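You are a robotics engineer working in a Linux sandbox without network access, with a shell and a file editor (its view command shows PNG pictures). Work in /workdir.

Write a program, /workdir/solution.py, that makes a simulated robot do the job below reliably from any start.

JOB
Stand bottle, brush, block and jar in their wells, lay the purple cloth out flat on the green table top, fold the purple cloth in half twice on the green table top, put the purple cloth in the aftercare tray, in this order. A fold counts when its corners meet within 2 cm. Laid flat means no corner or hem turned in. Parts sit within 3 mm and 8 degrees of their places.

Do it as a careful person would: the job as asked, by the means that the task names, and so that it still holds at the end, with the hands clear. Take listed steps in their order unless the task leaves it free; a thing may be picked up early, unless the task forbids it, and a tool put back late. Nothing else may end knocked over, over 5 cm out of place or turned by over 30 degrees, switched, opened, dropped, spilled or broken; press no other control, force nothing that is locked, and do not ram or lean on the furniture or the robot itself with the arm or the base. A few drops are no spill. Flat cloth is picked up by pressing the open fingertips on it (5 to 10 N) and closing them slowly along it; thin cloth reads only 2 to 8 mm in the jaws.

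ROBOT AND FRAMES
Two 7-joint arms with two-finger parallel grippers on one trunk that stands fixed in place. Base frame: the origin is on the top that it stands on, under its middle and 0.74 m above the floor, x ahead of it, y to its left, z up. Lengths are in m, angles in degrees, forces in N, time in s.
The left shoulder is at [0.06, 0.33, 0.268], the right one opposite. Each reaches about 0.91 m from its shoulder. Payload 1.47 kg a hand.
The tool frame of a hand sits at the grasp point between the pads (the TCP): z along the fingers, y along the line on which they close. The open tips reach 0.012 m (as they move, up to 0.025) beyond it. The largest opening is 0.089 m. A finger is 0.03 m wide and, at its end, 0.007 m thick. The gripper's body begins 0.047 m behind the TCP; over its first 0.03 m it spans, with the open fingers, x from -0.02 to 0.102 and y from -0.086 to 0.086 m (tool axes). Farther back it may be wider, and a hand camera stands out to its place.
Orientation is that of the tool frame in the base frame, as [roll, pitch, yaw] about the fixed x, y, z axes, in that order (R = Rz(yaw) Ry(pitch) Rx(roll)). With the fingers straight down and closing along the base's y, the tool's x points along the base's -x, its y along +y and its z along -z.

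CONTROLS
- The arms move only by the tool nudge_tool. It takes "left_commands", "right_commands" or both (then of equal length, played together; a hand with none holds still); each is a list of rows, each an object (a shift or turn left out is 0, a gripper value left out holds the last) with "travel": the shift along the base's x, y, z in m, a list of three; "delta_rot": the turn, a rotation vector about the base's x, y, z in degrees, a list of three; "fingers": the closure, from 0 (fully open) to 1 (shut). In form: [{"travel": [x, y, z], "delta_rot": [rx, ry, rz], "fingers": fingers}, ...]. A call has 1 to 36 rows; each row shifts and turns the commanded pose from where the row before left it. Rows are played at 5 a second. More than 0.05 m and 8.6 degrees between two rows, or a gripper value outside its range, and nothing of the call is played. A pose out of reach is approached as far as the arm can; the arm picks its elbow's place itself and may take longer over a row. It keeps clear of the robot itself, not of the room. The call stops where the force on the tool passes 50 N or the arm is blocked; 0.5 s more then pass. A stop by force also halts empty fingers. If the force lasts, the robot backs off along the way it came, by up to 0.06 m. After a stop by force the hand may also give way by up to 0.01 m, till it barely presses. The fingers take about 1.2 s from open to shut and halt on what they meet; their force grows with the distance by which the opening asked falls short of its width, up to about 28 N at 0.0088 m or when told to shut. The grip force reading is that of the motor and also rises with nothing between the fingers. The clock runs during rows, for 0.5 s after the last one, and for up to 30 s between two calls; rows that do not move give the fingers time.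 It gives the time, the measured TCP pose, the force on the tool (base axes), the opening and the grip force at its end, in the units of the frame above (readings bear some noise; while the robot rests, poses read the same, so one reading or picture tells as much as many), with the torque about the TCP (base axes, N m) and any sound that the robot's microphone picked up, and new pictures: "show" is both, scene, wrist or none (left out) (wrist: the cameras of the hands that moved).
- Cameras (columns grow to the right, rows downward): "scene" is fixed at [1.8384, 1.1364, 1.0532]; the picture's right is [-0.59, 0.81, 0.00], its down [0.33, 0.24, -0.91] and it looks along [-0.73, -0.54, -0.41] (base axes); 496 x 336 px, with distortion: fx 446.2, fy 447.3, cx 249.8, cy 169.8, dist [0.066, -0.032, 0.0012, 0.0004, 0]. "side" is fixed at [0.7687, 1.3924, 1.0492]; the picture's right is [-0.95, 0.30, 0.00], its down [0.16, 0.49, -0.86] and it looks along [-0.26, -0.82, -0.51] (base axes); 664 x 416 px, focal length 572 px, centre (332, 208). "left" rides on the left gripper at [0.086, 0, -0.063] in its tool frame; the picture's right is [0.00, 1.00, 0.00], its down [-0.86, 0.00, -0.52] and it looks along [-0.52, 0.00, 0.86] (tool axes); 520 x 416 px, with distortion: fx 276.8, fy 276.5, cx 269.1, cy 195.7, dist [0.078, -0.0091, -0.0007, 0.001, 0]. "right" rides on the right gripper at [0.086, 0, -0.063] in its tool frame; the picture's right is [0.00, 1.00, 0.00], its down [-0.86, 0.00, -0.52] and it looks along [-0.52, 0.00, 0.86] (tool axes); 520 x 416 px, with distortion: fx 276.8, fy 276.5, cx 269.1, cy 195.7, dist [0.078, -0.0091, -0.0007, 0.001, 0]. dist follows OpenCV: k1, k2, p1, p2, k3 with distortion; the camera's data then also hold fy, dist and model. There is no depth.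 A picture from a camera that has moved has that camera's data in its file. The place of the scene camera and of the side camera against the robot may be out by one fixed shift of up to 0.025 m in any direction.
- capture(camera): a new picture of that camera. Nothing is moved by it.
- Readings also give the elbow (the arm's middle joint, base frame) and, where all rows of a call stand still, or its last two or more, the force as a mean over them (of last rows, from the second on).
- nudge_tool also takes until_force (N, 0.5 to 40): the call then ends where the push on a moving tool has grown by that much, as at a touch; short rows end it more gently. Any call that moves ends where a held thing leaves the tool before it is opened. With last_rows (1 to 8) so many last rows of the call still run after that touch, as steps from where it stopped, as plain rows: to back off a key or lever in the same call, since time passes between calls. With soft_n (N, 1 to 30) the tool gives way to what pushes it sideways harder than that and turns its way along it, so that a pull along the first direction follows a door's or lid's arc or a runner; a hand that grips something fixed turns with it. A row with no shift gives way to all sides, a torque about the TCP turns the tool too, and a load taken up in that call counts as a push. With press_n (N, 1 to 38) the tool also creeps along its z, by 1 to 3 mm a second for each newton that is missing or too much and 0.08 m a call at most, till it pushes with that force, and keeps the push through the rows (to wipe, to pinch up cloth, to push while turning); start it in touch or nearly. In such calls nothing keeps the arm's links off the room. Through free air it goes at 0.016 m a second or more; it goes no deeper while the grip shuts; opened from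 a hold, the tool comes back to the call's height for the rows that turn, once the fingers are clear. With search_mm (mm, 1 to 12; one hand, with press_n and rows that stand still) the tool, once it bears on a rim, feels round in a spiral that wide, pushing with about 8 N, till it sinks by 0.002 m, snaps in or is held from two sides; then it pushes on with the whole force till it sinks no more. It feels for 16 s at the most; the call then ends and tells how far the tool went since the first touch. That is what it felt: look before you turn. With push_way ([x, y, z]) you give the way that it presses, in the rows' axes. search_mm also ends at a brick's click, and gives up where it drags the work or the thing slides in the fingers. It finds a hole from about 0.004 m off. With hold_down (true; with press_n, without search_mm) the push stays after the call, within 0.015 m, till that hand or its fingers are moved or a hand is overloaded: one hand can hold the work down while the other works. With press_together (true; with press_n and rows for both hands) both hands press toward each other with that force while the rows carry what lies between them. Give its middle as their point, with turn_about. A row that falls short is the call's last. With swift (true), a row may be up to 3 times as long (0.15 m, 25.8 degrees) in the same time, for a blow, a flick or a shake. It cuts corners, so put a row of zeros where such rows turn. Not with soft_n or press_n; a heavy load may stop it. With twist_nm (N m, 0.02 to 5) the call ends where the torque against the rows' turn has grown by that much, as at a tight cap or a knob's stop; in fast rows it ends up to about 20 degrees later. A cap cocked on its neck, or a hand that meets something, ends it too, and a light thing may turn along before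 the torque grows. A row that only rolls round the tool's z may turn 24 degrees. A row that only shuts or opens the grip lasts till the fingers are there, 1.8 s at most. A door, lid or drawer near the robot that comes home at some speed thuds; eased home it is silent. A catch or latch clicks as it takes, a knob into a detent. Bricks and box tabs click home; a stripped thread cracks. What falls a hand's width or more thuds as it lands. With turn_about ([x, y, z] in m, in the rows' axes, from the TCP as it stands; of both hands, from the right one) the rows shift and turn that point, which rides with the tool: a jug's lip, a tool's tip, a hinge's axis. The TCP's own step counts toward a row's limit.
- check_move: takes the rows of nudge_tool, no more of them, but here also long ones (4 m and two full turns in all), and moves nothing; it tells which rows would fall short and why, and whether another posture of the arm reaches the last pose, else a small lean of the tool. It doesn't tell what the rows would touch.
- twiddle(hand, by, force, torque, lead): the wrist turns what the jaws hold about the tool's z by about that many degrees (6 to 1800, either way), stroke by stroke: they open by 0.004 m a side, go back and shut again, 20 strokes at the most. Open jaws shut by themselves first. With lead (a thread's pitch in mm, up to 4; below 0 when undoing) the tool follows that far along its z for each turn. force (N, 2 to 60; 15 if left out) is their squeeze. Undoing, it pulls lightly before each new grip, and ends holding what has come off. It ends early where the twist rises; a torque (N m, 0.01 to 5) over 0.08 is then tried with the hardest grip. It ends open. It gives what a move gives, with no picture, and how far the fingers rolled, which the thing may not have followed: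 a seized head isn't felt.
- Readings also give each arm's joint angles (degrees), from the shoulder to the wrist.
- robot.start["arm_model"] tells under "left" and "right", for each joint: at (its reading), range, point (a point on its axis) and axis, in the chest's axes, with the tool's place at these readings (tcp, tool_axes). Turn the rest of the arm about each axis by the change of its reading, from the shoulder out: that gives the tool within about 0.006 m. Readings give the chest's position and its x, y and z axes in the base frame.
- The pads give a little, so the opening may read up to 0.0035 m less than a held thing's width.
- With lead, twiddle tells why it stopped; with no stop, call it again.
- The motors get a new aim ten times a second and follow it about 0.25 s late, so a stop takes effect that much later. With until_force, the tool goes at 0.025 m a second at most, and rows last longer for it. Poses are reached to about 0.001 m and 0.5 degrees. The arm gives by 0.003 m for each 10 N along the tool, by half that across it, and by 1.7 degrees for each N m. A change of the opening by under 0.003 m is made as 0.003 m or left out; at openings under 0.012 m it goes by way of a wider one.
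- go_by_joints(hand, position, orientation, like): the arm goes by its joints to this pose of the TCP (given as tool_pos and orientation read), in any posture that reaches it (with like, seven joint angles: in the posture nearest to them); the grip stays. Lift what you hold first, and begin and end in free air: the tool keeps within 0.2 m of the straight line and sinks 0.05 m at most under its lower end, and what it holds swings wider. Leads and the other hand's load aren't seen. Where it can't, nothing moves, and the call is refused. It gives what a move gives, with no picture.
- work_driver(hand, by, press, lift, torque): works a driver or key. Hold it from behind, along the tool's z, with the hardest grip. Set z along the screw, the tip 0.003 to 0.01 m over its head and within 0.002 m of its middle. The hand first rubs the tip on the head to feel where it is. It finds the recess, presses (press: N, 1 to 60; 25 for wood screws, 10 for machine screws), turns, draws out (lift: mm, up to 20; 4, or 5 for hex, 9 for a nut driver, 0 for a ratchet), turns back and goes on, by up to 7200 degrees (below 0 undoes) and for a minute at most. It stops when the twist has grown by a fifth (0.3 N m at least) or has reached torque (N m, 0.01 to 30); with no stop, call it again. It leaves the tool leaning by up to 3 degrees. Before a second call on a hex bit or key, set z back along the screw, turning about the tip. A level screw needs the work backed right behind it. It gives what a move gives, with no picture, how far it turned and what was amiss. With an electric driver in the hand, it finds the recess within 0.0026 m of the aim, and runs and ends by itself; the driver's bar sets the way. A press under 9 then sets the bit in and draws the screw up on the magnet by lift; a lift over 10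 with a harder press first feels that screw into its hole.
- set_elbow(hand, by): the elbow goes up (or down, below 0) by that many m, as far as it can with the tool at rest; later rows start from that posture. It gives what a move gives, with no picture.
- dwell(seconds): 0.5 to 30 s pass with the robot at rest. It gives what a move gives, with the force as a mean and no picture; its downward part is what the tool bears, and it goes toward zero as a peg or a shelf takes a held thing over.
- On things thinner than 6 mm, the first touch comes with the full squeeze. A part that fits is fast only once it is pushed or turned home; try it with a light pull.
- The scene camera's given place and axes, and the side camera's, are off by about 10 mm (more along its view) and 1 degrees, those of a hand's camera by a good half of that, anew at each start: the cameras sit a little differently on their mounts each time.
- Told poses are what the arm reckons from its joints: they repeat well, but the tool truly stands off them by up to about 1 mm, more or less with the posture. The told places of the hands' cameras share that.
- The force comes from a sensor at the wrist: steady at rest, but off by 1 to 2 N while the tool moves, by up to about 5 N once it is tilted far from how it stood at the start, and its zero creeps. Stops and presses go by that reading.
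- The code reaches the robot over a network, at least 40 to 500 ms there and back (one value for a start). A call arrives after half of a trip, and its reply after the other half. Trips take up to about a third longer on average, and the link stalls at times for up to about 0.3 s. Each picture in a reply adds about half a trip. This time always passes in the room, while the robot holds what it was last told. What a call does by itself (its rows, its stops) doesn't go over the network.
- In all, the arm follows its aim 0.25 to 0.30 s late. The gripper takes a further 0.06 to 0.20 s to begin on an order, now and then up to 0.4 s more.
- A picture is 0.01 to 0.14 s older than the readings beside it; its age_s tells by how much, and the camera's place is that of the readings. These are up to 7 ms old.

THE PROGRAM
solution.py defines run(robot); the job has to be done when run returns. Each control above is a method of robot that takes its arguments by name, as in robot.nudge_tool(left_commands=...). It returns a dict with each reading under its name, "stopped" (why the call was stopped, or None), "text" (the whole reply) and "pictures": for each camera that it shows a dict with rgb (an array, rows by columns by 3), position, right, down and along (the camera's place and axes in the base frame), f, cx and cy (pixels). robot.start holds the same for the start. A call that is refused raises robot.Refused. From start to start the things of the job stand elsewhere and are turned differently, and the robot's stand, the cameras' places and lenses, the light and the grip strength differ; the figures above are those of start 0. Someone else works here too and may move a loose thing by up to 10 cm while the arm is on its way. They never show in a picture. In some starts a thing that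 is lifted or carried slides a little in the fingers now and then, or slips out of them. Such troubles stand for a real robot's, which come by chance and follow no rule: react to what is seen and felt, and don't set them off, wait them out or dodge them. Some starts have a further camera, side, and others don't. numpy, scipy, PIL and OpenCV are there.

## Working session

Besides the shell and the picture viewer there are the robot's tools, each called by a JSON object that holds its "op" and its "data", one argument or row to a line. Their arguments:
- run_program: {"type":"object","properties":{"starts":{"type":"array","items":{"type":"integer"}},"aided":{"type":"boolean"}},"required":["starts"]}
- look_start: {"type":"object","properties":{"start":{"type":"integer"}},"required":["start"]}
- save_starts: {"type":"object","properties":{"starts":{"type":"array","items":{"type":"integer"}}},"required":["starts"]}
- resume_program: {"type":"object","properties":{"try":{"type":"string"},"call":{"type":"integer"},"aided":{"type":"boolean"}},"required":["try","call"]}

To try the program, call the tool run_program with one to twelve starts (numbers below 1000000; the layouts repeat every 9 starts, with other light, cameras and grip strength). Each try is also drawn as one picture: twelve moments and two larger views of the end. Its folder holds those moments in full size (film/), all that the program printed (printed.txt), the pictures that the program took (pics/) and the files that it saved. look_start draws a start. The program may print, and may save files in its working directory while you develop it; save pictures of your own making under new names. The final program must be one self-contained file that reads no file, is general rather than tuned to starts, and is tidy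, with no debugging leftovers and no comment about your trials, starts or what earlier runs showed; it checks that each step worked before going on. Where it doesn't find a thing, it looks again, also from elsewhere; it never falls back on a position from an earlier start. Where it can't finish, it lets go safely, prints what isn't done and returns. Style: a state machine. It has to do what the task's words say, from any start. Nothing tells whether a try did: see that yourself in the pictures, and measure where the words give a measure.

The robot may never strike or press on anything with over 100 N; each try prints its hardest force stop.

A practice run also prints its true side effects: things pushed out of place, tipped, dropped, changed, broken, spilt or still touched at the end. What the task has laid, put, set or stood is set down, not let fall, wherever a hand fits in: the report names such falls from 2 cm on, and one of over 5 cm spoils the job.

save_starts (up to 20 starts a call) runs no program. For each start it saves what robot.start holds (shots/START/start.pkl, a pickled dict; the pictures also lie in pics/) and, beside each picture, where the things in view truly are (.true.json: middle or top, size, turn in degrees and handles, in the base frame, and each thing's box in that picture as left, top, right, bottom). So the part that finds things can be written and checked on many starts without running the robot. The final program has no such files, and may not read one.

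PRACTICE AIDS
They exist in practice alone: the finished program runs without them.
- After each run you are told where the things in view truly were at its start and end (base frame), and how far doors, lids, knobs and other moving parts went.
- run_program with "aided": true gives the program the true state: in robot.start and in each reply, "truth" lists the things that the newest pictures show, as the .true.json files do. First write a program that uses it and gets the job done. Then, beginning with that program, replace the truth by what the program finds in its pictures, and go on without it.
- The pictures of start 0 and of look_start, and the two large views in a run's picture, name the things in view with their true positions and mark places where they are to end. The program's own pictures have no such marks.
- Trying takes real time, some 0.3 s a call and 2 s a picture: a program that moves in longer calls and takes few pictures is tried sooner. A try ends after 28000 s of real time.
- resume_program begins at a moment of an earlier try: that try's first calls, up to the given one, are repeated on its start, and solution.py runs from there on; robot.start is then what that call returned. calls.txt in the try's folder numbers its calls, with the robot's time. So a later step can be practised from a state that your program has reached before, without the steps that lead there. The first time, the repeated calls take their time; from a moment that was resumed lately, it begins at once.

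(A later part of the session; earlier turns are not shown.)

```bash
cd /workdir && cat src/a_head.py src/b_arm.py src/c_rig.py
```

```text
"""Stand four parts in their wells, lay the cloth flat, fold it twice and put it in the tray.

The job is a state machine (class Job).  Every state looks with the hand cameras,
acts, and names the next state; a step is left only after a picture has confirmed it.
Lengths are in metres, angles in degrees, positions in the robot's base frame.
"""
import collections
import copy
import enum
import itertools
from dataclasses import dataclass, field, replace

import cv2
import numpy as np
from scipy import ndimage, optimize
from scipy.spatial.transform import Rotation

UP = np.array([0.0, 0.0, 1.0])
HANDS = ("left", "right")

# The fixed room.
TABLE_X = (-0.17, 0.54)
TABLE_Y = (-0.52, 0.375)
BACK_WALL_X = -0.185
SIDE_WALL_Y = -0.53
MAST_RADIUS = 0.07
COLUMN_RADIUS = 0.048

# The gripper.
MAX_OPENING = 0.0888
TIP = 0.0255


class Trouble(Exception):
    """A step did not go as planned; the state machine decides what follows."""


# ---------------------------------------------------------------- geometry

def turn(axis, degrees):
    return Rotation.from_rotvec(np.asarray(axis, float) * degrees, degrees=True).as_matrix()


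def heading(degrees):
    return np.array([np.cos(np.radians(degrees)), np.sin(np.radians(degrees)), 0.0])


def bearing(vector):
    return float(np.degrees(np.arctan2(vector[1], vector[0])))


def wrap(degrees, period=360.0):
    return (degrees + period / 2) % period - period / 2


def unit(vector):
    return vector / np.maximum(np.linalg.norm(vector, axis=-1, keepdims=True), 1e-12)


def rating(entry):
    return entry[0]


def at_height(point, z):
    return np.array([point[0], point[1], z], float)


def hand_axes(yaw, tilt=0.0):
    """Fingers down.  The camera faces along `yaw`; `tilt` leans the wrist the same way."""
    return turn(UP, yaw) @ turn((0, 1, 0), tilt) @ np.diag([-1.0, 1.0, -1.0])


@dataclass(frozen=True, eq=False)
class Pose:
    p: np.ndarray
    R: np.ndarray

    def shifted(self, by):
        return Pose(self.p + by, self.R)

    def raised(self, dz):
        return self.shifted(dz * UP)

    def nudged(self, by):
        """Shifted by by[:3] and turned by by[3:], both in its own axes."""
        return self @ Pose(by[:3], turn(by[3:], 1))

    def apply(self, points):
        return np.asarray(points) @ self.R.T + self.p

    def local(self, points):
        return (np.asarray(points) - self.p) @ self.R

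    def __matmul__(self, other):
        return Pose(self.apply(other.p), self.R @ other.R)

    def inverse(self):
        return Pose(-self.p @ self.R, self.R.T)

    def turn_to(self, other):
        return Rotation.from_matrix(other.R @ self.R.T).as_rotvec(degrees=True)

    def toward(self, other, share):
        return Pose(self.p + share * (other.p - self.p), turn(self.turn_to(other), share) @ self.R)


def sample_path(poses, step=0.02, step_turn=6.0):
    """The poses after the first on a polyline, at most a step apart."""
    samples = []
    for a, b in zip(poses, poses[1:]):
        size = max(np.linalg.norm(b.p - a.p) / step, np.linalg.norm(a.turn_to(b)) / step_turn)
        count = max(1, int(np.ceil(size)))
        samples += [a.toward(b, (k + 1) / count) for k in range(count)]
    return samples


@dataclass(frozen=True, eq=False)
class Box:
    """An obstacle: a box with rounded upright edges, standing on the origin of its pose."""
    pose: Pose
    size: tuple
    rounding: float = 0.0

    def distance(self, points):
        half = np.array(self.size) / 2
        over = np.abs(self.pose.local(points) - half[2] * UP) - half
        flat = over[..., :2] + self.rounding
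        side = (np.linalg.norm(np.maximum(flat, 0), axis=-1) + np.minimum(flat.max(-1), 0)
                - self.rounding)
        both = np.stack([side, over[..., 2]], -1)
        return np.linalg.norm(np.maximum(both, 0), axis=-1) + np.minimum(both.max(-1), 0)


# ---------------------------------------------------------------- the arms' shape and joints

# The things on the table to the left, and the sign that stands at its back.
NEXT_TABLE = (Box(Pose(np.array([0.2, 0.9, 0.0]), np.eye(3)), (0.8, 1.0, 0.12)),
              Box(Pose(np.array([-0.1, 1.0, 0.0]), np.eye(3)), (0.3, 1.0, 0.34)))


def tip_reach(opening):
    """How far the fingertips stand beyond the TCP; the linkage swings on an arc."""
    return np.sqrt(0.0547 ** 2 - (opening / 2 - 0.0095) ** 2) - 0.030


def block_points(xs, ys, zs):
    return np.array(list(itertools.product(xs, ys, zs)), float)


def finger_points(opening):
    """Points on the fingers, in the tool frame."""
    half, tip = opening / 2, tip_reach(opening)
    across = np.linspace(-0.015, 0.015, 5)
    one = np.vstack([
        block_points(across, (half, half + 0.007), (tip,)),
        block_points(across, (half, half + 0.014), tip - np.array([0.01, 0.02, 0.03, 0.04]))])
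    return np.vstack([one, one * (1, -1, 1)])


def housing_points(opening):
    """Points on the knuckles, the gripper's body and its camera, in the tool frame."""
    half, tip = opening / 2, tip_reach(opening)
    knuckle = np.linspace((0, half + 0.018, tip - 0.045), (0, 0.056 + 0.7 * half, tip - 0.075), 4)
    knuckles = [(knuckle + (x, 0, 0)) * (1, side, 1) for x in (-0.01, 0.01) for side in (-1, 1)]
    return np.vstack(knuckles + [
        block_points((-0.027, 0, 0.027), np.linspace(-0.052, 0.052, 6), (-0.047,)),
        block_points((-0.035, 0.035), (-0.05, 0, 0.05), (-0.09, -0.14)),
        block_points((-0.058,), (-0.018, 0, 0.018), (-0.08, -0.125)),
        block_points((0.075, 0.093), (-0.02, 0, 0.02), (-0.055,)),
        block_points((0.11,), (-0.02, 0, 0.02), (-0.08,))])


def hand_clearance(poses, opening, obstacles):
    """The least gap between the hand at these poses and the obstacles, table and side wall."""
    fingers = np.vstack([pose.apply(finger_points(opening)) for pose in poses])
    housing = np.vstack([pose.apply(housing_points(opening)) for pose in poses])
    points = np.vstack([fingers, housing])
    gaps = [housing[:, 2].min(), points[:, 1].min() - SIDE_WALL_Y]
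    return min(gaps + [box.distance(points).min() for box in obstacles])


class Arm:
    """Forward and inverse kinematics and clearances; all methods take batches of postures."""

    RADII = np.array([0.07, 0.07, 0.07, 0.08, 0.05, 0.055, 0.05, 0.05, 0.055, 0.045, 0.045, 0.045,
                      0.055, 0.045, 0.03, 0.02, 0.02, 0.025])
    HAND_BALLS = np.array([[0, 0, -0.11], [0, 0, -0.05], [0.09, 0, -0.075],
                           [0, 0.055, -0.055], [0, -0.055, -0.055], [0, 0, 0]])
    FOREARM = 6

    def __init__(self, model, chest):
        self.rest = np.array(model["at"], float)
        self.range = np.array(model["range"], float)
        self.points = chest.apply(model["point"])
        self.axes = unit(np.array(model["axis"], float) @ chest.R.T)
        tool = Rotation.from_matrix(np.array(model["tool_axes"], float).T).as_matrix()
        self.tool = chest @ Pose(np.array(model["tcp"], float), tool)
        self.cross = np.array([np.cross(np.eye(3), axis) for axis in self.axes])
        self.shoulder = self.points[0]

    def forward(self, q):
        """TCP positions, tool axes, and each joint's point and axis."""
        angles = np.radians(q - self.rest)[..., None, None]
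        R, t = np.tile(np.eye(3), (len(q), 1, 1)), np.zeros((len(q), 3))
        points, axes = [], []
        for i, K in enumerate(self.cross):
            points.append(R @ self.points[i] + t)
            axes.append(R @ self.axes[i])
            R = R @ (np.eye(3) + np.sin(angles[:, i]) * K + (1 - np.cos(angles[:, i])) * (K @ K))
            t = points[-1] - R @ self.points[i]
        return R @ self.tool.p + t, R @ self.tool.R, np.stack(points, 1), np.stack(axes, 1)

    def step(self, q, goal):
        """The least joint motion toward the goal, and how far off the goal was."""
        p, R, points, axes = self.forward(q)
        twist = Rotation.from_matrix(goal.R @ R.transpose(0, 2, 1)).as_rotvec()
        error = np.concatenate([goal.p - p, twist], 1)
        J = np.concatenate([np.cross(axes, p[:, None] - points), axes], 2)
        gram = J.transpose(0, 2, 1) @ J + 1e-5 * np.eye(6)
        dq = np.degrees(J @ np.linalg.solve(gram, error[..., None]))[..., 0]
        dq *= np.minimum(1, 25 / np.maximum(np.abs(dq).max(1, keepdims=True), 1e-9))
        return q + dq, np.linalg.norm(error, axis=1)

    def follow(self, q, poses):
        """The postures that the controller passes along the poses, and which paths hold."""
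        path, held = [q], np.ones(len(q), bool)
        for pose in poses:
            for _ in range(3):
                q, error = self.step(q, pose)
            held &= (error < 0.002) & (np.abs(q - path[-1]).max(1) < 25)
            path.append(q)
        return np.stack(path, 1), held

    def postures(self, goal, count=120):
        """A spread of postures that reach the goal, with the wrist bent either way."""
        low, high = np.array([[-120, -70, -120, 60, -170, -90, -170],
                              [120, 70, 120, 175, 170, 120, 170]])
        q = np.random.default_rng(0).uniform(low, high, (count, 7))
        for _ in range(40):
            q, error = self.step(q, goal)
        q = wrap(q[error < 1e-4] - self.range.mean(1)) + self.range.mean(1)
        return q[(self.slack(q) > 0) & (np.abs(q[:, 5]) > 10)]

    def agility(self, q):
        """The Jacobian's least singular value; near zero the joints must race to follow."""
        p, _, points, axes = self.forward(q)
        J = np.concatenate([np.cross(axes, p[:, None] - points), 0.3 * axes], 2)
        return np.sqrt(np.abs(np.linalg.eigvalsh(J.transpose(0, 2, 1) @ J)[:, 0]))

    def slack(self, q):
        return np.minimum(q - self.range[:, 0], self.range[:, 1] - q).min(-1)

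    def balls(self, q):
        """Centres of the balls (radii in RADII) that cover the arm from shoulder to fingertips."""
        p, R, points, axes = self.forward(q)
        shoulder, upper, elbow, wrist, flange = (points[:, i] for i in (0, 2, 3, 4, 6))
        reach = np.sum((wrist - elbow) * axes[:, 4], 1, keepdims=True) * axes[:, 4]
        arm = [shoulder, (shoulder + upper) / 2, (upper + elbow) / 2, elbow, elbow - 0.075 * axes[:, 3],
               wrist - 0.8 * reach, wrist - 0.5 * reach, wrist - 0.25 * reach, wrist,
               wrist + 0.05 * axes[:, 5], flange - 0.07 * R[:, :, 2], flange]
        hand = p[:, None] + self.HAND_BALLS @ R.transpose(0, 2, 1)
        return np.concatenate([np.stack(arm, 1), hand], 1)

    def gap(self, q, other=None):
        """The least gap to walls, mast, the next table's things, own column and the other arm's balls.

        The hand's own gap to the side wall and to things on the table is left to hand_clearance.
        """
        c, r = self.balls(q), self.RADII
        links = slice(0, len(r) - len(self.HAND_BALLS))
        far = slice(self.FOREARM + 1, None)
        own = c[:, far] - self.shoulder
        gaps = [c[..., 0] - r - BACK_WALL_X,
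                c[:, links, 1] - r[links] - SIDE_WALL_Y,
                c[:, links, 2] - r[links] - 0.055,
                np.linalg.norm(c[..., :2], axis=-1) - r - MAST_RADIUS + 0.03,
                np.linalg.norm(own, axis=-1) - r[far] - r[0],
                np.linalg.norm(np.where(UP, np.maximum(own, 0), own), axis=-1) - r[far] - COLUMN_RADIUS]
        gaps += [box.distance(c) - r for box in NEXT_TABLE]
        if other is not None:
            gaps.append((np.linalg.norm(c[:, :, None] - other, axis=-1) - r[:, None] - r).min(2))
        return np.concatenate(gaps, 1).min(1)

    def margin(self, q, other=None):
        """The gap, or less where a joint nears its end or would race; 5 degrees count as 1 cm."""
        flat = q.reshape(-1, 7)
        degrees = np.min([self.slack(flat), 90 - np.abs(flat[:, 1]), flat[:, 3] - 25], 0)
        least = np.min([self.gap(flat, other), 0.002 * degrees, 0.7 * (self.agility(flat) - 0.015)], 0)
        return least.reshape(q.shape[:-1])

    def air(self, q, other):
        """The gap, for postures in which the hand is to be above everything on the table."""
        p, R = self.forward(q)[:2]
        hand = p[:, None] + housing_points(MAX_OPENING)[::3] @ R.transpose(0, 2, 1)
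        tips = p[:, None] + finger_points(MAX_OPENING)[::5] @ R.transpose(0, 2, 1)
        lowest = np.concatenate([hand, tips], 1).min(1)
        return np.min([self.gap(q, other), lowest[:, 2] - 0.105, lowest[:, 1] - SIDE_WALL_Y - 0.005], 0)

    def route(self, start, goal, other, rng, direct=True):
        """Postures between which straight joint motions lead through free air to the goal, if any."""
        ends = self.air(np.array([start, goal]), other)

        def free(a, b):
            a, b = np.broadcast_arrays(np.atleast_2d(a), np.atleast_2d(b))
            good = np.ones(len(a), bool)
            for count in (4, int(np.abs(b - a).max(initial=0) / 5) + 2):
                q = np.linspace(a[good], b[good], count + 2)[1:-1].reshape(-1, 7)
                if len(q):
                    needed = np.min([room - 0.003 + 4e-4 * np.abs(q - end).max(1)
                                     for room, end in zip(ends, (start, goal))], 0)
                    good[good] = (self.air(q, other) > np.minimum(needed, 0.018)).reshape(count, -1).all(0)
            return good

        if direct and free(start, goal)[0]:
            return [goal]
        from_start, to_goal = [[start]], [[goal]]
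        for spread in (15, 25, 35, 45, 45, 45):
            q = start + rng.uniform(size=(1500, 7)) * (goal - start) + rng.normal(0, spread, (1500, 7))
            q = q[(self.slack(q) > 3) & (self.air(q, other) > 0.02)][:150]
            for tree in (from_start, to_goal):
                tips = np.array([branch[-1] for branch in tree])
                nearest = np.linalg.norm(q[:, None] - tips, axis=-1).argmin(1)
                for parents in (0 * nearest, nearest):
                    tree += [tree[parents[i]] + [q[i]] for i in np.flatnonzero(free(tips[parents], q))]
            routes = [a + b[-2::-1] for a in from_start for b in to_goal if np.array_equal(a[-1], b[-1])]
            if routes:
                return min(routes, key=lambda r: np.linalg.norm(np.diff(r, axis=0), axis=1).sum())[1:]
        return []

    def hops(self, a, b):
        """A straight joint motion, cut into pieces in which the tool hardly strays or dips."""
        p = self.forward(np.linspace(a, b, 15))[0]
        stray = np.linalg.norm(p - np.linspace(p[0], p[-1], 15), axis=1).max()
        if stray < 0.12 and p[:, 2].min() > min(p[0, 2], p[-1, 2]) - 0.02:
            return [b]
        return self.hops(a, (a + b) / 2) + self.hops((a + b) / 2, b)


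# ---------------------------------------------------------------- driving the robot

class Rig:
    """The robot with its commanded poses, and moves that are checked before they are made."""

    SAFE_MARGIN = 0.02
    HIGH = 0.17

    def __init__(self, robot):
        self.robot = robot
        self.reading = robot.start
        chest = Pose(np.array(robot.start["chest position"], float),
< truncated lines 351-401 >
...    if self.reading["stopped"]:
                return self.reading["stopped"]
        return None

    def rows(self, paths, speed):
        """Rows that take the hands through their waypoints in step, easing in and out."""
        paths = {h: [self.aim[h]] + list(path) for h, path in paths.items()}
        legs = len(next(iter(paths.values()))) - 1
        rows = {h: [] for h in paths}
        for leg in range(legs):
            shifts = {h: path[leg + 1].p - path[leg].p for h, path in paths.items()}
            turns = {h: path[leg].turn_to(path[leg + 1]) for h, path in paths.items()}
            size = max(max(np.linalg.norm(shifts[h]) / (speed / 5), np.linalg.norm(turns[h]) / 8)
                       for h in paths)
            shares = [1.0] * max(1, int(np.ceil(size)))
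            if size > 1 and leg == 0:
                shares = [0.4] + shares
            if size > 1 and leg == legs - 1:
                shares = shares + [0.4]
            for share in np.array(shares) / sum(shares):
                for h in paths:
                    rows[h].append({"travel": (shifts[h] * share).tolist(),
                                    "delta_rot": (turns[h] * share).tolist()})
        return rows

    def move(self, paths, speed=0.2, openings=None, rest=0, **options):
        """Move along waypoints; a stop that was not asked for is Trouble."""
        rows = self.rows(paths, speed)
        for hand, opening in (openings or {}).items():
            rows[hand][0]["fingers"] = closure(opening)
        stop = self.play({h: r + [{}] * rest for h, r in rows.items()}, **options)
        if stop and "until_force" not in options:
            raise Trouble(stop)
        if not stop and any(np.linalg.norm(self.pose(h).p - path[-1].p) > 0.012 for h, path in paths.items()):
            raise Trouble("the arm fell short")
        return stop

    def grip(self, openings, steps=1, rest=2, **options):
        """Bring the fingers to these openings, in even steps."""
        rows = {h: [{"fingers": closure(w)} for w in np.linspace(self.opening(h), goal, steps + 1)[1:]]
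                + [{}] * rest for h, goal in openings.items()}
        return self.play(rows, **options)

    def margin_along(self, hand, q, poses):
        """For each starting posture, the arm's least margin along the poses."""
        arm = self.arms[hand]
        path, held = arm.follow(q, sample_path(poses))
        return np.where(held, arm.margin(path, self.other_balls(hand)).min(1), -1.0)

    def best_posture(self, hand, poses):
        """The posture at the first pose from which the others are best followed, and its margin."""
        arm, now = self.arms[hand], self.joints(hand)
        continued, held = arm.follow(now, sample_path([self.aim[hand], poses[0]]))
        q = np.vstack([continued[held, -1], arm.postures(poses[0])])
        if not len(q):
            return None, -1.0
        margins = self.margin_along(hand, q, poses)
        merit = np.minimum(margins, 1.5 * self.SAFE_MARGIN) - 2e-5 * np.linalg.norm(q - now, axis=1)
        merit[:held.sum()] += 0.01 * (margins[:held.sum()] > 0.015)
        return q[merit.argmax()], float(margins[merit.argmax()])

    def best_pair(self, paths):
        """Postures at the paths' starts that let both arms follow them in step, and their margin."""
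        counts = np.max([[len(sample_path([a, b])) for a, b in zip(p, p[1:])] for p in paths.values()], 0)
        choices = {}
        for hand, poses in paths.items():
            arm, now = self.arms[hand], self.joints(hand)
            continued, held = arm.follow(now, sample_path([self.aim[hand], poses[0]]))
            q = np.vstack([continued[held, -1], arm.postures(poses[0])])
            if not len(q):
                return None, -1.0
            steps = [a.toward(b, (k + 1) / n) for a, b, n in zip(poses, poses[1:], counts) for k in range(n)]
            path, held = arm.follow(q, steps)
            margins = np.where(held, arm.margin(path).min(1), -1.0)
            effort = 2e-5 * np.linalg.norm(q - now, axis=1)
            order = np.argsort(effort - np.minimum(margins, 1.5 * self.SAFE_MARGIN))[:12]
            choices[hand] = [(q[i], margins[i], effort[i], arm.balls(path[i])) for i in order]
        rated = []
        for left, right in itertools.product(choices["left"], choices["right"]):
            apart = np.linalg.norm(left[3][:, :, None] - right[3][:, None], axis=-1)
            margin = min(left[1], right[1], (apart - Arm.RADII[:, None] - Arm.RADII).min())
            merit = min(margin, 1.5 * self.SAFE_MARGIN) - left[2] - right[2]
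            rated.append((merit, {"left": left[0], "right": right[0]}, margin))
        return max(rated, key=rating)[1:]

    def travel(self, hand, goal, then=(), opening=None, obstacles=(), posture=None, strict=False):
        """Take an empty hand through free air to a pose from which `then` can be followed.

        `posture` is the one to change to if the present one won't do; with `strict`, no other will.
        """
        start = self.aim[hand]
        width = max(self.opening(hand), opening or 0)
        high = [start.raised(max(0, self.HIGH - start.p[2])), goal.raised(max(0, self.HIGH - goal.p[2]))]
        openings = None if opening is None else {hand: opening}
        if posture is None:
            posture, margin = self.best_posture(hand, [high[1], goal, *then])
        else:
            margin = self.margin_along(hand, posture[None], [high[1], goal, *then])[0]
        if margin < 0:
            raise Trouble(f"the {hand} arm has no clear posture there")
        here = self.arms[hand].margin(self.joints(hand), self.other_balls(hand))[0]
        needed = min(self.SAFE_MARGIN, margin - 0.003, here - 0.003)
        room = min(0.015, hand_clearance([start, goal], width, obstacles) - 0.002)
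        halfway = high[0].toward(high[1], 0.5)
        other_way = Pose(halfway.p, turn(UP, 180) @ halfway.R)
        for route in ([goal], high + [goal], [high[0], other_way, high[1], goal]):
            reached = self.arms[hand].follow(self.joints(hand), sample_path([start, *route]))[0][0, -1]
            if strict and np.abs(reached - posture).max() > 8:
                continue
            if (hand_clearance(sample_path([start, *route]), width, obstacles) > room
                    and self.margin_along(hand, self.joints(hand), [start, *route, *then])[0] > needed):
                return self.move({hand: route}, openings=openings, rest=1)
        self.rise(hand)
        self.swing(hand, high[1], posture)
        return self.move({hand: [goal]}, openings=openings, rest=1)

    def rise(self, hand):
        """Lift the hand above everything on the table, as far as the arm keeps clear; it may lean a little."""
        start, now = self.aim[hand], self.joints(hand)
        needed = min(0.003, self.margin_along(hand, now, [start, start])[0] - 0.002)
        for height, lean in itertools.product(np.arange(self.HIGH - start.p[2], 0.009, -0.02), (0, 6, -6, 12, -12)):
            leaning = Pose(start.p, turn(start.R[:, 1], lean) @ start.R)
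            path = [leaning.raised(0.004), leaning.raised(height)]
            if self.margin_along(hand, now, [start, *path])[0] > needed and self.in_reach({hand: path}, 0.12):
                return self.move({hand: path}, 0.12)
        return None

    def in_reach(self, paths, speed):
        """Whether the controller itself expects to follow these waypoints."""
        rows = self.rows(paths, speed)
        return "fall short" not in self.robot.check_move(**{h + "_commands": r for h, r in rows.items()})["text"]

    def let_go(self):
        """Lower what the hands hold till it rests, open them, and lift them clear."""
        holding = [hand for hand in HANDS if self.holds(hand)]
        if holding:
            depth = max(0.0, min(self.aim[hand].p[2] for hand in holding) - TIP)
            self.play(self.rows({hand: [self.aim[hand].raised(-depth)] for hand in holding}, 0.025), until_force=3)
            self.grip({hand: self.opening(hand) + 0.016 for hand in holding}, steps=3)
        for hand in HANDS:
            self.rise(hand)

    def bring_both(self, choices, opening, obstacles):
        """Take both hands to the start of the first pair of paths that suits the arms, and return it."""
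        best = (0.008, None, None)
        for paths in choices:
            if all(hand_clearance(sample_path(path), opening, obstacles) > 0.001 for path in paths.values()):
                postures, margin = self.best_pair(paths)
                best = max(best, (margin, paths, postures), key=rating)
                if margin > self.SAFE_MARGIN:
                    break
        margin, paths, postures = best
        print('pair', margin, postures)
        if paths is None:
            raise Trouble("the arms cannot take this together")
        for hand in ("right", "left"):
            self.travel(hand, paths[hand][0], (), opening, obstacles, postures[hand], strict=True)
        return paths

    def press(self, hands, force):
        """Set the fingertips down, one hand after the other, till they push with about that force."""
        unloaded = {hand: self.force(hand) for hand in hands}
        for hand in hands:
            if not self.move({hand: [self.aim[hand].raised(-0.04)]}, 0.025, until_force=0.7 * force):
                raise Trouble("there is nothing under the fingers")
        for _ in range(8):
            self.play({hand: [{}] * 3 for hand in hands}, press_n=force, push_way=[0, 0, -1])
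            if all((self.force(hand) - unloaded[hand])[2] > 0.65 * force for hand in hands):
                break

    def slide(self, goals, force=5):
        """Press the fingertips on the cloth, slide it along the table with them, and lift off."""
        self.press(list(goals), force)
        level = {hand: [Pose(at_height(goal.p, self.aim[hand].p[2]), goal.R)] for hand, goal in goals.items()}
        self.move(level, 0.04, rest=1, press_n=force, push_way=[0, 0, -1])
        self.move({hand: [self.aim[hand].raised(0.05)] for hand in goals}, 0.08)

    def pinch(self, hands, drift=None, force=7):
        """Press the open fingertips on the cloth and shut them along it, while the hands drift."""
        self.press(hands, force)
        self.stroke(hands, 0.0, drift, 8, press_n=force, push_way=[0, 0, -1])
        self.move({hand: [self.aim[hand].raised(0.006)] for hand in hands}, 0.05)
        print('pinched', [self.opening(hand) for hand in hands])
        if min(map(self.opening, hands)) < 0.001:
            raise Trouble("the fingers have not caught the cloth")

    def scoop(self, come, shut):
        """Rise with one finger under cloth that overhangs the table, and shut the other one down on it."""
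        self.move({hand: path[1:2] for hand, path in come.items()}, openings=dict.fromkeys(come, MAX_OPENING), rest=3)
        self.move({hand: path[2:4] for hand, path in come.items()}, 0.05, rest=1)
        self.move({hand: path[4:] for hand, path in come.items()}, 0.03, rest=1)
        rows = self.rows(shut, 0.1)
        for played in rows.values():
            for row, opening in zip(played, np.linspace(MAX_OPENING, 0, len(played) + 1)[1:]):
                row["fingers"] = closure(opening)
        self.play({hand: played + [{}] * 2 for hand, played in rows.items()})
        print('scooped', [self.opening(hand) for hand in come])
        if not all(map(self.holds, come)):
            self.stroke(come, MAX_OPENING, np.array([1.0, 0, 0]), 6)
            raise Trouble("the fingers have not caught the cloth's end")

    def carry(self, paths, speed=0.1):
        """Move with cloth in the hands.  If one of them loses it, go on, so that the other sets it down."""
        for _ in HANDS:
            try:
                return self.move(paths, speed, rest=2)
            except Trouble:
                if min(map(self.opening, paths)) > 0.001:
                    raise
                misses = np.sum([[np.linalg.norm(pose.p - self.aim[hand].p) for pose in path]
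                                 for hand, path in paths.items()], 0)
                paths = {hand: path[misses.argmin():] for hand, path in paths.items()}
        return self.move(paths, speed, rest=2)

    def stroke(self, hands, opening, drift, steps, **options):
        """Open or shut by steps; with a drift, a unit vector, one finger of each hand stands still."""
        rows = {}
        for hand in hands:
            start = self.opening(hand)
            shift = 1e-5 * UP if drift is None else drift * abs(opening - start) / 2 / steps
            rows[hand] = [{"fingers": closure(w), "travel": shift.tolist()}
                          for w in np.linspace(start, opening, steps + 1)[1:]] + [{}]
        self.play(rows, **options)

    def look_at(self, hand, point, height, yaws=(180, 150, 210, 120, 240, 90, 270), tilts=(20, 5),
                obstacles=()):
        """Look down on a point, from the first of the yaws that the arm can take with ease."""
        poses = [self.cameras[hand].over(point, height, yaw, tilt) for yaw in yaws for tilt in tilts]
        poses = [pose for pose in poses if hand_clearance([pose], MAX_OPENING, obstacles) > 0.02]
        now = self.joints(hand)
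        for pose in poses:
            if self.margin_along(hand, now, [self.aim[hand].raised(0.01), pose])[0] > self.SAFE_MARGIN:
                break
        else:
            pose = max(poses, key=lambda p: min(self.best_posture(hand, [p, p])[1], self.SAFE_MARGIN))
        self.travel(hand, pose, opening=MAX_OPENING, obstacles=obstacles)
        if self.opening(hand) < MAX_OPENING - 0.002:
            self.grip({hand: MAX_OPENING})
        return self.look(hand)

    def swing(self, hand, goal, posture):
        """Change posture by the joints, along a route that keeps clear of everything."""
        arm = self.arms[hand]
        for attempt in range(5):
            now = self.joints(hand)[0]
            route = arm.route(now, posture, self.other_balls(hand), self.chance, attempt == 0)
            try:
                for q in [hop for a, b in zip([now, *route], route) for hop in arm.hops(a, b)][:-1]:
                    p, R = arm.forward(q[None])[:2]
                    self.by_joints(hand, Pose(p[0], R[0]), q)
                if route:
                    return self.by_joints(hand, goal, posture)
            except self.robot.Refused:
                continue
        raise Trouble(f"the {hand} arm cannot change its posture")

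    def by_joints(self, hand, goal, posture):
        angles = Rotation.from_matrix(goal.R).as_euler("xyz", degrees=True)
        self.reading = self.robot.go_by_joints(
            hand=hand, position=goal.p.tolist(), orientation=angles.tolist(), like=posture.tolist())
        self.aim[hand] = self.pose(hand)
        if self.reading["stopped"]:
            raise Trouble(self.reading["stopped"])


def closure(opening):
    return float(np.clip(1 - opening / MAX_OPENING, 0, 1))
```

```bash
cd /workdir && cat src/h_cloth.py src/i_fold.py src/l_scene.py
```

```text
# ---------------------------------------------------------------- the cloth's outline

CLOTH_SIDE = 0.277
BLUR = 0.004  # what the rounding of its corners in a picture takes off a side


@dataclass(frozen=True, eq=False)
class Patch:
    """The cloth as one picture shows it: its outline on the table, counterclockwise, 2 mm a point."""
    outline: np.ndarray
    whole: bool

    @staticmethod
    def seen_in(view, z=0.002):
        purple = cv2.morphologyEx((view.labels == PURPLE).astype(np.uint8), cv2.MORPH_OPEN, np.ones((3, 3)))
        mask = cv2.dilate(purple, np.ones((5, 5))) & (view.tint[..., 1] > 0.22)
        mask = cv2.resize(cv2.GaussianBlur(mask * 255.0, (0, 0), 0.7), None, fx=2, fy=2) > 110
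        contours = cv2.findContours(mask.astype(np.uint8), cv2.RETR_EXTERNAL, cv2.CHAIN_APPROX_NONE)[0]
        for contour in sorted(contours, key=cv2.contourArea, reverse=True)[:3]:
            pixels = contour[:, 0] / 2 - 0.25
            ring = view.on_plane(np.vstack([pixels, pixels[:1]]), z) * (1, 1, 0)
            area = cv2.contourArea(ring[:, :2].astype(np.float32), oriented=True)
            if abs(area) > 0.003 and over_table(ring).mean() > 0.3:
                ring = ndimage.gaussian_filter1d(ring[::int(np.sign(area))], 1.5, axis=0, mode="wrap")
                run = np.r_[0, np.cumsum(np.linalg.norm(np.diff(ring, axis=0), axis=1))]
                outline = np.stack([np.interp(np.arange(0, run[-1], 0.002), run, axis) for axis in ring.T], 1)
                near = pixels[:, None] + block_points((-4, 4), (-4, 4), (0,))[:, :2]
                return Patch(outline, not (view.label_at(near) == HIDDEN).any())
        return None

    @property
    def area(self):
        return cv2.contourArea(self.outline[:, :2].astype(np.float32))

    @property
    def middle(self):
        return (self.outline.min(0) + self.outline.max(0)) / 2

    @property
    def angle(self):
        return wrap(cv2.minAreaRect(self.outline[:, :2].astype(np.float32))[2], 90)

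    @property
    def near_side(self):
        """The middle of the near side of the tightest rectangle round it, facing the far one."""
        R = turn(UP, self.angle)
        low, high = (self.outline @ R).min(0), (self.outline @ R).max(0)
        return Pose(R @ (low[0], (low[1] + high[1]) / 2, 0), R)

    @property
    def far_side(self):
        """The middle of its far side, with the axes of near_side."""
        near = self.near_side
        local = near.local(self.outline)
        middle = local[(np.abs(local[:, 1]) < 0.03) & (local[:, 0] > local[:, 0].mean())]
        return near @ Pose(np.array([np.median(middle[:, 0]), 0, 0]), np.eye(3))

    @property
    def corners(self):
        """The outermost points toward the near right, far right, far left and near left."""
        diagonals = np.array([heading(self.angle + k) for k in (-135, -45, 45, 135)])
        return self.outline[(self.outline @ diagonals.T).argmax(0)]

    @property
    def sides(self):
        """The lengths of the right, far, left and near side."""
        return np.linalg.norm(np.roll(self.corners, -1, 0) - self.corners, axis=1)

    def covers(self, points):
        """How far inside the outline each point lies."""
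        ring = self.outline[:, :2].astype(np.float32)
        return np.array([cv2.pointPolygonTest(ring, (float(x), float(y)), True) for x, y, _ in points])

    def is_rectangle(self, length, width, tolerance):
        """Whether it is an even rectangle of that length along x and that width, with all its corners."""
        corners = self.corners
        diagonals = np.linalg.norm(corners[:2] - corners[2:], axis=1)
        quad = cv2.contourArea(corners[:, :2].astype(np.float32))
        length, width = length - BLUR, width - BLUR
        return (np.abs(self.sides - (length, width, length, width)).max() < tolerance
                and np.abs(diagonals - np.hypot(length, width)).max() < 1.3 * tolerance
                and abs(self.area - quad) < tolerance * (length + width) / 2)

    def hems(self, facing):
        """Pairs of corners with a whole side of the cloth between them, the likeliest first.

        A side is likelier the cleaner it is, and the more it looks along `facing`.
        Going from the first corner to the second, the cloth lies on the right.
        """
        ring = self.outline
        back, ahead = unit(np.roll(ring, 10, 0) - ring), unit(np.roll(ring, -10, 0) - ring)
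        sharp = np.sum(back * ahead, 1) - 2 * (np.cross(ahead, back)[:, 2] < 0)
        tips = np.flatnonzero((sharp == ndimage.maximum_filter1d(sharp, 17, mode="wrap")) & (sharp > -0.65))
        found = []
        for i, j in itertools.permutations(tips, 2):
            edge = np.roll(ring, -i, 0)[:(j - i) % len(ring) + 1]
            length, inward = np.linalg.norm(ring[j] - ring[i]), np.cross(UP, unit(ring[j] - ring[i]))
            flaw = (abs(length - CLOTH_SIDE) + 0.5 * np.abs((edge - ring[i]) @ inward).max()
                    + 0.015 * (abs(sharp[i]) + abs(sharp[j])) + 0.008 * (1 + inward @ facing))
            if flaw < 0.09 and 0.17 < length < CLOTH_SIDE + 0.015:
                found.append((flaw, ring[j], ring[i]))
        print('hems', [(round(f, 3), a[:2].round(3).tolist(), b[:2].round(3).tolist()) for f, a, b in sorted(found, key=rating)[:3]])
        return [ends for _, *ends in sorted(found, key=rating)]


class TableEdge:
    """The table's far edge, along the y axis of its pose."""

    @staticmethod
    def outline(view, pose):
        return Portion(TableEdge.Top, low=(-0.001, -0.2, -1), high=(1, 0.2, 1)).outline(view, pose)

    class Top:
        @staticmethod
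        def outline(view, pose):
            return visible_samples(view, pose, rectangle(0.05, 0.21, 0)[[0, 1, 3, 2]] - (0.05, 0, 0), (1, 1, 1), PURPLE)


# ---------------------------------------------------------------- ways of the hands with the cloth

HEM_PINCH = 0.036
FOLD_SKEW = 0.5  # lets the lower layer reach farther, by what the outside of the second fold takes up


def tips_at(point, R):
    """The pose that puts the shut fingertips at the point."""
    return Pose(np.asarray(point, float) - TIP * R[:, 2], R)


def bar_paths(bars, first, yaws):
    """Each hand's poses at the ends of a bar, given as rows of (middle, bearing, roll, length).

    The hand `first` has the end from which the bearing runs; the roll points the fingers to its right.
    """
    second = HANDS[1 - HANDS.index(first)]
    return {hand: [tips_at(middle + end * length / 2 * heading(angle),
                           turn(heading(angle), -roll) @ hand_axes(angle + yaw))
                   for middle, angle, roll, length in bars]
            for hand, end, yaw in zip((first, second), (-1, 1), yaws)}


def ways_to_hold(bars, firsts=("left",)):
    """The paths for a bar, with each hand's camera facing either way along it."""
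    return (bar_paths(bars, first, yaws) for first in firsts for yaws in ((180, 180), (0, 180), (180, 0), (0, 0)))


def flat_spot(obstacles, edge):
    """Where the cloth can be swept out with the most room at its sides, and that room."""
    half = CLOTH_SIDE / 2
    border = block_points(np.linspace(-half - 0.05, half, 34), (-half, half), (0.005,))
    best = (-np.inf, None, 0.0)
    for y, yaw in itertools.product(np.arange(-0.22, -0.03, 0.003), range(-12, 13, 2)):
        reach = half * (np.cos(np.radians(yaw)) + abs(np.sin(np.radians(yaw))))
        spot = Pose(np.array([edge - 0.018 - reach, y, 0]), turn(UP, yaw))
        room = min(box.distance(spot.apply(border)).min() for box in obstacles)
        merit = min(room, 0.035) - 0.0007 * abs(yaw) - 0.05 * abs(y + 0.13)
        best = max(best, (merit, spot, room), key=rating)
    return best[1:]


def laying_bars(a, b, inset, spot):
    """From a pinch at the ends of the hem a-b, up till the cloth hangs free, and out over the table's edge."""
    inward = np.cross(unit(b - a), UP)
    middle, span = (a + b) / 2 + (inset + HEM_PINCH / 2) * inward, np.linalg.norm(b - a) - 0.018 - inset
    end = bearing(spot.R[:, 0]) - 90
    twist = wrap(bearing(b - a) - end)
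    twist = twist if abs(twist) < 115 else wrap(twist + 180)
    pinch = [(middle + z * UP, end + twist, 0, span) for z in (0.15, 0.012)]
    lift = [(middle + 0.02 * inward + 0.05 * UP, end + twist, 0),
            (0.7 * spot.apply((0, 0, 0.2)) + 0.3 * at_height(middle, 0.2), end + 0.75 * twist, 0),
            (spot.apply((-0.02, 0, 0.28)), end + 0.2 * twist, 15)]
    sweep = [(-0.09, 0.28, 28), (-0.168, 0.248, 35), (-0.11, 0.225, 31), (-0.045, 0.205, 24), (0.045, 0.15, 12),
             (0.122, 0.085, 0), (0.168, 0.042, 0), (0.186, 0.012, 0)]
    return pinch + [(*bar, span - 0.004) for bar in lift + [(spot.apply((u, 0, z)), end, roll) for u, z, roll in sweep]]


def pulling_bars(cloth, spot):
    """From fingertips on the near hem of a cloth that overhangs the far edge, back to the spot."""
    near, across = cloth.near_side, np.linspace(-1, 1, 59) * (CLOTH_SIDE / 2 - 0.022)
    for depth in np.arange(0.014, 0.15, 0.01):
        covered = across[cloth.covers(near.apply(block_points((depth,), across, (0,)))) > 0.007]
        if len(covered) and np.ptp(covered) > 0.15:
            middle, span = np.array([depth, (covered[0] + covered[-1]) / 2, 0]), np.ptp(covered)
            return ([(near.apply(middle + z * UP), bearing(near.R[:, 0]) - 90, 0, span) for z in (0.15, 0.012, 0.001)]
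                    + [(spot.apply(middle + (-CLOTH_SIDE / 2, 0, 0.001)), bearing(spot.R[:, 0]) - 90, 0, span + 0.002)])
    return None


def halving_bars(near, far, crease):
    """From a pinch at both ends of the cloth's middle line, up, and out toward the left to the crease's place."""
    middle, span = (near + far) / 2, np.linalg.norm(far - near) - 0.022
    start = bearing(far - near) + FOLD_SKEW
    lift = [(middle + z * UP, start, 0, span) for z in (0.15, 0.012, 0.15)]
    sweep = [(-0.215, 0.145, 12), (-0.21, 0.128, 18), (-0.15, 0.106, 24), (-0.075, 0.062, 25),
             (-0.012, 0.016, 25), (0, 0.005, 25)]
    return lift + [(crease + (0, y, z), 0, roll, span) for y, z, roll in sweep]


SCOOP_ROLL = 32
STRIP_OVERHANG, PACKET_OVERHANG = 0.014, 0.010


def shift_to_edge(cloth, length, edge, overhang):
    """Where to press on the folded cloth and where to slide that place, unless its end overhangs as it should."""
    far = cloth.far_side
    if abs(far.p[0] - edge - overhang) < 0.0065 and abs(cloth.angle) < 5:
        return None
    goal = Pose(np.array([edge + overhang, far.p[1], 0]), np.eye(3))
    back = Pose(np.array([-0.036 if goal.p[0] > far.p[0] else 0.04 - length, 0, 0]), np.eye(3))
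    return far @ back, goal @ back


def scoop_pose(point, axes, roll, opening):
    """The pose, rolled from those axes toward the table, that puts the far fingertip's inner edge at the point."""
    R = turn((0, 1, 0), roll) @ axes
    outward = R[:, 1] * np.sign(R[0, 1])
    return Pose(point - (tip_reach(opening) + 0.0015) * R[:, 2] - opening / 2 * outward, R)


def scoop_at(brink, axes, depth):
    """Poses that bring one finger up under cloth that overhangs the table's edge, and those in which they shut."""
    way = [(0.03, 0.17), (0.03, 0.02), (0.03, -0.031), (0.007, -0.031), (0.003, -0.004), (-0.001, 0.007), (-0.005, 0.009)]
    come = [scoop_pose(brink + (x, 0, z), axes, SCOOP_ROLL - 14 * (z > 0.1), MAX_OPENING) for x, z in way]
    shut = [scoop_pose(brink + (-0.005 - (depth - 0.005) * share ** 2, 0, 0.009), axes, SCOOP_ROLL,
                       MAX_OPENING + share * (0.003 - MAX_OPENING)) for share in np.linspace(0, 1, 9)[1:]]
    return come, shut


def page_turn(hand, far, near, edge):
    """Poses that scoop up the hem at `far`, turn it over onto `near`, and come away; the hands lean apart."""
    axes, brink = hand_axes(270 if hand == "left" else 90, -13), np.array([edge, far[1], 0])
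    held = brink + (-0.013, 0, 0.009)
    laid = near + (far[0] - edge + 0.024, 0, 0.017)
    arc = [scoop_pose(held + share * (laid - held) + z * UP, axes, SCOOP_ROLL - (SCOOP_ROLL + 5) * min(1, 1.4 * share), 0.003)
           for share, z in ((0.15, 0.035), (0.35, 0.072), (0.55, 0.083), (0.79, 0.074), (0.9, 0.045), (0.968, 0.018), (1, 0))]
    away = [arc[-1].shifted((x, 0, z)) for x, z in ((-0.024, 0), (-0.024, 0.04), (0.06, 0.11))]
    return *scoop_at(brink, axes, 0.013), arc, away


def stowing_way(crease, edge, tray):
    """Poses that scoop up the packet by its crease, swing it round to face the tray, and draw it over the rim."""
    def crease_at(point, angle, roll):
        return tips_at(point, turn(heading(angle + 90), roll) @ hand_axes(angle + 90))

    def compartment(y, z):
        return tray.apply((Tray.compartment_x + 0.005, y, z))

    brink, end = np.array([edge, crease[1], 0]), bearing(tray.R[:, 0]) - 90
    middle = crease - (0.07, 0, 0)
    pivot = [crease_at(middle + share ** 2 * (compartment(0.24, 0) - middle) + 0.05 * heading(share * end)
                       + (0.03 * np.sin(np.pi * share), 0, 0.02), share * end, SCOOP_ROLL * (1 - share / 2))
             for share in (0.25, 0.5, 0.75, 1)]
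    over = [crease_at(compartment(y, z), end, roll)
            for y, z, roll in ((0.13, 0.045, 16), (0.03, 0.05, 10), (-0.03, 0.035, 2), (crease[0] - edge - 0.062, 0.018, 0))]
    return *scoop_at(brink, hand_axes(90), 0.008), pivot + over, [over[-1].raised(0.1)]
# ---------------------------------------------------------------- what stands where

class Scene:
    """Where the trays and the parts were last seen."""

    def __init__(self):
        self.tray = self.board = None
        self.edge = TABLE_X[1]
        self.loose = {}
        self.seated = set()

    def parts(self):
        return {**self.loose, **{part: part.seat(self.tray) for part in self.seated}}

    def obstacles(self, but=None):
        boxes = (Tray.boxes(self.tray) if self.tray else []) + ([Box(self.board, WoodenTray.size)] if self.board else [])
        return boxes + [part.box(pose) for part, pose in self.parts().items() if part is not but]

    def in_compartment(self, points, play):
        return np.abs(self.tray.local(points)[:, :2] - (Tray.compartment_x, 0)).max() < 0.092 + play

    def clear_of_parts(self, views, but=None, also=()):
        bodies = [pose.apply(part.corners) for part, pose in self.parts().items() if part is not but]
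        return [view.without(bodies + list(also)) for view in views]

    def of_held(self, view, part):
        """The view as it shows a part in the hand: only parts that stand before it hide it."""
        def away(pose):
            return np.linalg.norm((pose.p - view.pose.p)[:2])

        return view.between_fingers().without([pose.apply(other.corners) for other, pose in self.parts().items()
                                               if other is not part and away(pose) < away(view.tool)])

    def update_tray(self, views, also=()):
        """Refit the aftercare tray, or find it anew; say whether it was seen."""
        clear = self.clear_of_parts(views, also=also)
        fit = fit_outline(clear, Tray, self.tray, reaches=(10, 6, 3, 2))
        at_any_depth = fit_outline(clear, Tray, fit.pose, (0.002, 0.002, 0.002, 0, 0, 1), (3, 2))
        if not (max(fit.support, at_any_depth.support) > 0.6 and fit.count > 50):
            pose, match = Tray.search(views)
            fit = match > 0.5 and fit_outline(views, Tray, pose, reaches=(12, 8, 5, 3, 2))
            if not (fit and fit.support > 0.6 and fit.count > 120):
                return False
        self.tray = fit.pose
        return True

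    def update_board(self, views):
        pose, match = WoodenTray.search(views)
        fit = match > 0.7 and fit_outline(views, WoodenTray, pose, reaches=(10, 6, 3, 2))
        if fit and fit.support > 0.75 and fit.count > 80:
            self.board = fit.pose

    def update_edge(self, views):
        fit = fit_outline(views, TableEdge, Pose(np.array([self.edge, -0.13, 0]), np.eye(3)),
                          (0.01, 0, 0, 0, 0, 0), (16, 8, 4, 2))
        print('edge', fit.support, fit.count, fit.pose.p[0])
        if fit.support > 0.7 and fit.count > 25:
            self.edge = fit.pose.p[0]

    def sits_in_well(self, views, part):
        """Whether the views show the part standing on the floor of its well."""
        seat, proud = part.seat(self.tray), Tray.insert_top
        fit = fit_outline(views, Portion(part, low=(-1, -1, proud)), seat, (0.002, 0.002, 0.003, 0, 0, 2), (4, 3, 2))
        match = part.skin.above(proud).match(views, seat.p[None], seat.R[None], unseen=0.5)[0]
        print('sits', part.name, round(fit.support, 2), round(match, 2), (fit.pose.p - seat.p).round(4))
        convincing = min(match, fit.support) > 0.4 and (part in self.seated or match + fit.support > 1.3)
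        return convincing and (np.abs(fit.pose.p - seat.p) < (0.005, 0.005, 0.011)).all()

    def find_part(self, views, part):
        """Look for a loose part where it was, standing, lying and leaning; note and return its pose."""
        others = [pose.apply(other.corners) for other, pose in self.parts().items() if other is not part]
        views = [view.without(others + [self.board.apply(WoodenTray.body)]) for view in views]

        def over(low, high, half):
            return lambda p: (np.abs(self.tray.local(p)[:, :2] - ((low + high) / 2, 0)) < ((high - low) / 2, half)).all(1)

        floors = ((0.0, lambda p: over_table(p) & ~over(-0.115, 0.115, 0.085)(p)),
                  (Tray.floor, over(-0.065, 0.13, 0.1)), (Tray.insert_top, over(-0.145, -0.045, 0.11)))
        best = max(part.rated(views, self.loose.get(part), -0.1), part.search(views, *floors[0]), key=rating)
        if best[0] < 1.5:
            found = [part.search(views, *floor) for floor in floors[1:]]
            found += [part.search(views, *floor, lying=True) for floor in floors]
            best = max(best, *found, key=rating)
        if best[0] < 1.65 and len(views) > 1 and not (best[0] > 1.4 and stands(best[1])):
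            merit, pose = part.search_leaning(views)
            if pose and min(box.distance(pose.apply(part.corners)).min() for box in self.obstacles(part)) < 0.01:
                best = max(best, (merit, pose), key=rating)
        print('found', part.name, best[0], best[1] and (part.middle(best[1]), best[1].R[:, 2]))
        if best[1]:
            self.loose[part] = best[1]
        return best[1]

    def update_wells(self, views):
        self.seated = {part for part in PARTS if self.sits_in_well(views, part)}
        self.loose = {}

    def find_parts(self, views):
        """Find the loose parts, those of unique colour first; return the ones not seen."""
        self.loose = {}
        bottle, brush, block, jar = PARTS
        return [part for part in (bottle, block, jar, brush)
                if part not in self.seated and not self.find_part(views, part)]

    def well_in_view(self, view, part, held):
        """The part's seat, by the edges round its well, where the camera's errors are the held part's."""
        middle = np.array([Tray.wells_x, part.well_y, Tray.insert_top])
        views = self.clear_of_parts([view], also=[held.apply(part.corners)])
        near = Portion(Tray, middle - (0.04, 0.05, 0.01), middle + (0.04, 0.05, 0.002))
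        fit = fit_outline(views, near, self.tray, (0.001, 0.001, 0, 0, 0, 0), (3, 2))
        print('well', round(fit.support, 2), fit.count, fit.pose.p - self.tray.p)
        return part.seat(fit.pose if fit.support > 0.6 else self.tray)


def pose_in_hand(view, part, expected):
    """The held part's pose in the tool frame, free to have slid or turned between the pads."""
    level = hand_axes(bearing(view.tool.R[:, 1]) - 90)
    fits = [fit_outline([view], part, view.tool @ expected,
                        (0.003, 0.0005, 0.006, 0, 4, 0), reaches, level)
            for reaches in ((6, 4, 2), (30, 20, 12, 7, 4, 2))]
    print('in hand', [round(fit.support, 2) for fit in fits])
    best = fits[1] if fits[1].support > fits[0].support + 0.1 else fits[0]
    return view.tool.inverse() @ best.pose if best.support > 0.62 else expected


def foot_in_view(view, part, expected):
    """The held part's pose, shifted sideways till its foot lies on the picture's edges."""
    fit = fit_outline([view], Portion(part, high=(1, 1, 0.02)), expected,
                      (0.0015, 0.0015, 0, 0, 0, 0), (6, 4, 2))
    print('foot', round(fit.support, 2), fit.count, fit.pose.p - expected.p)
    return fit.pose if fit.support > 0.6 else expected
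```

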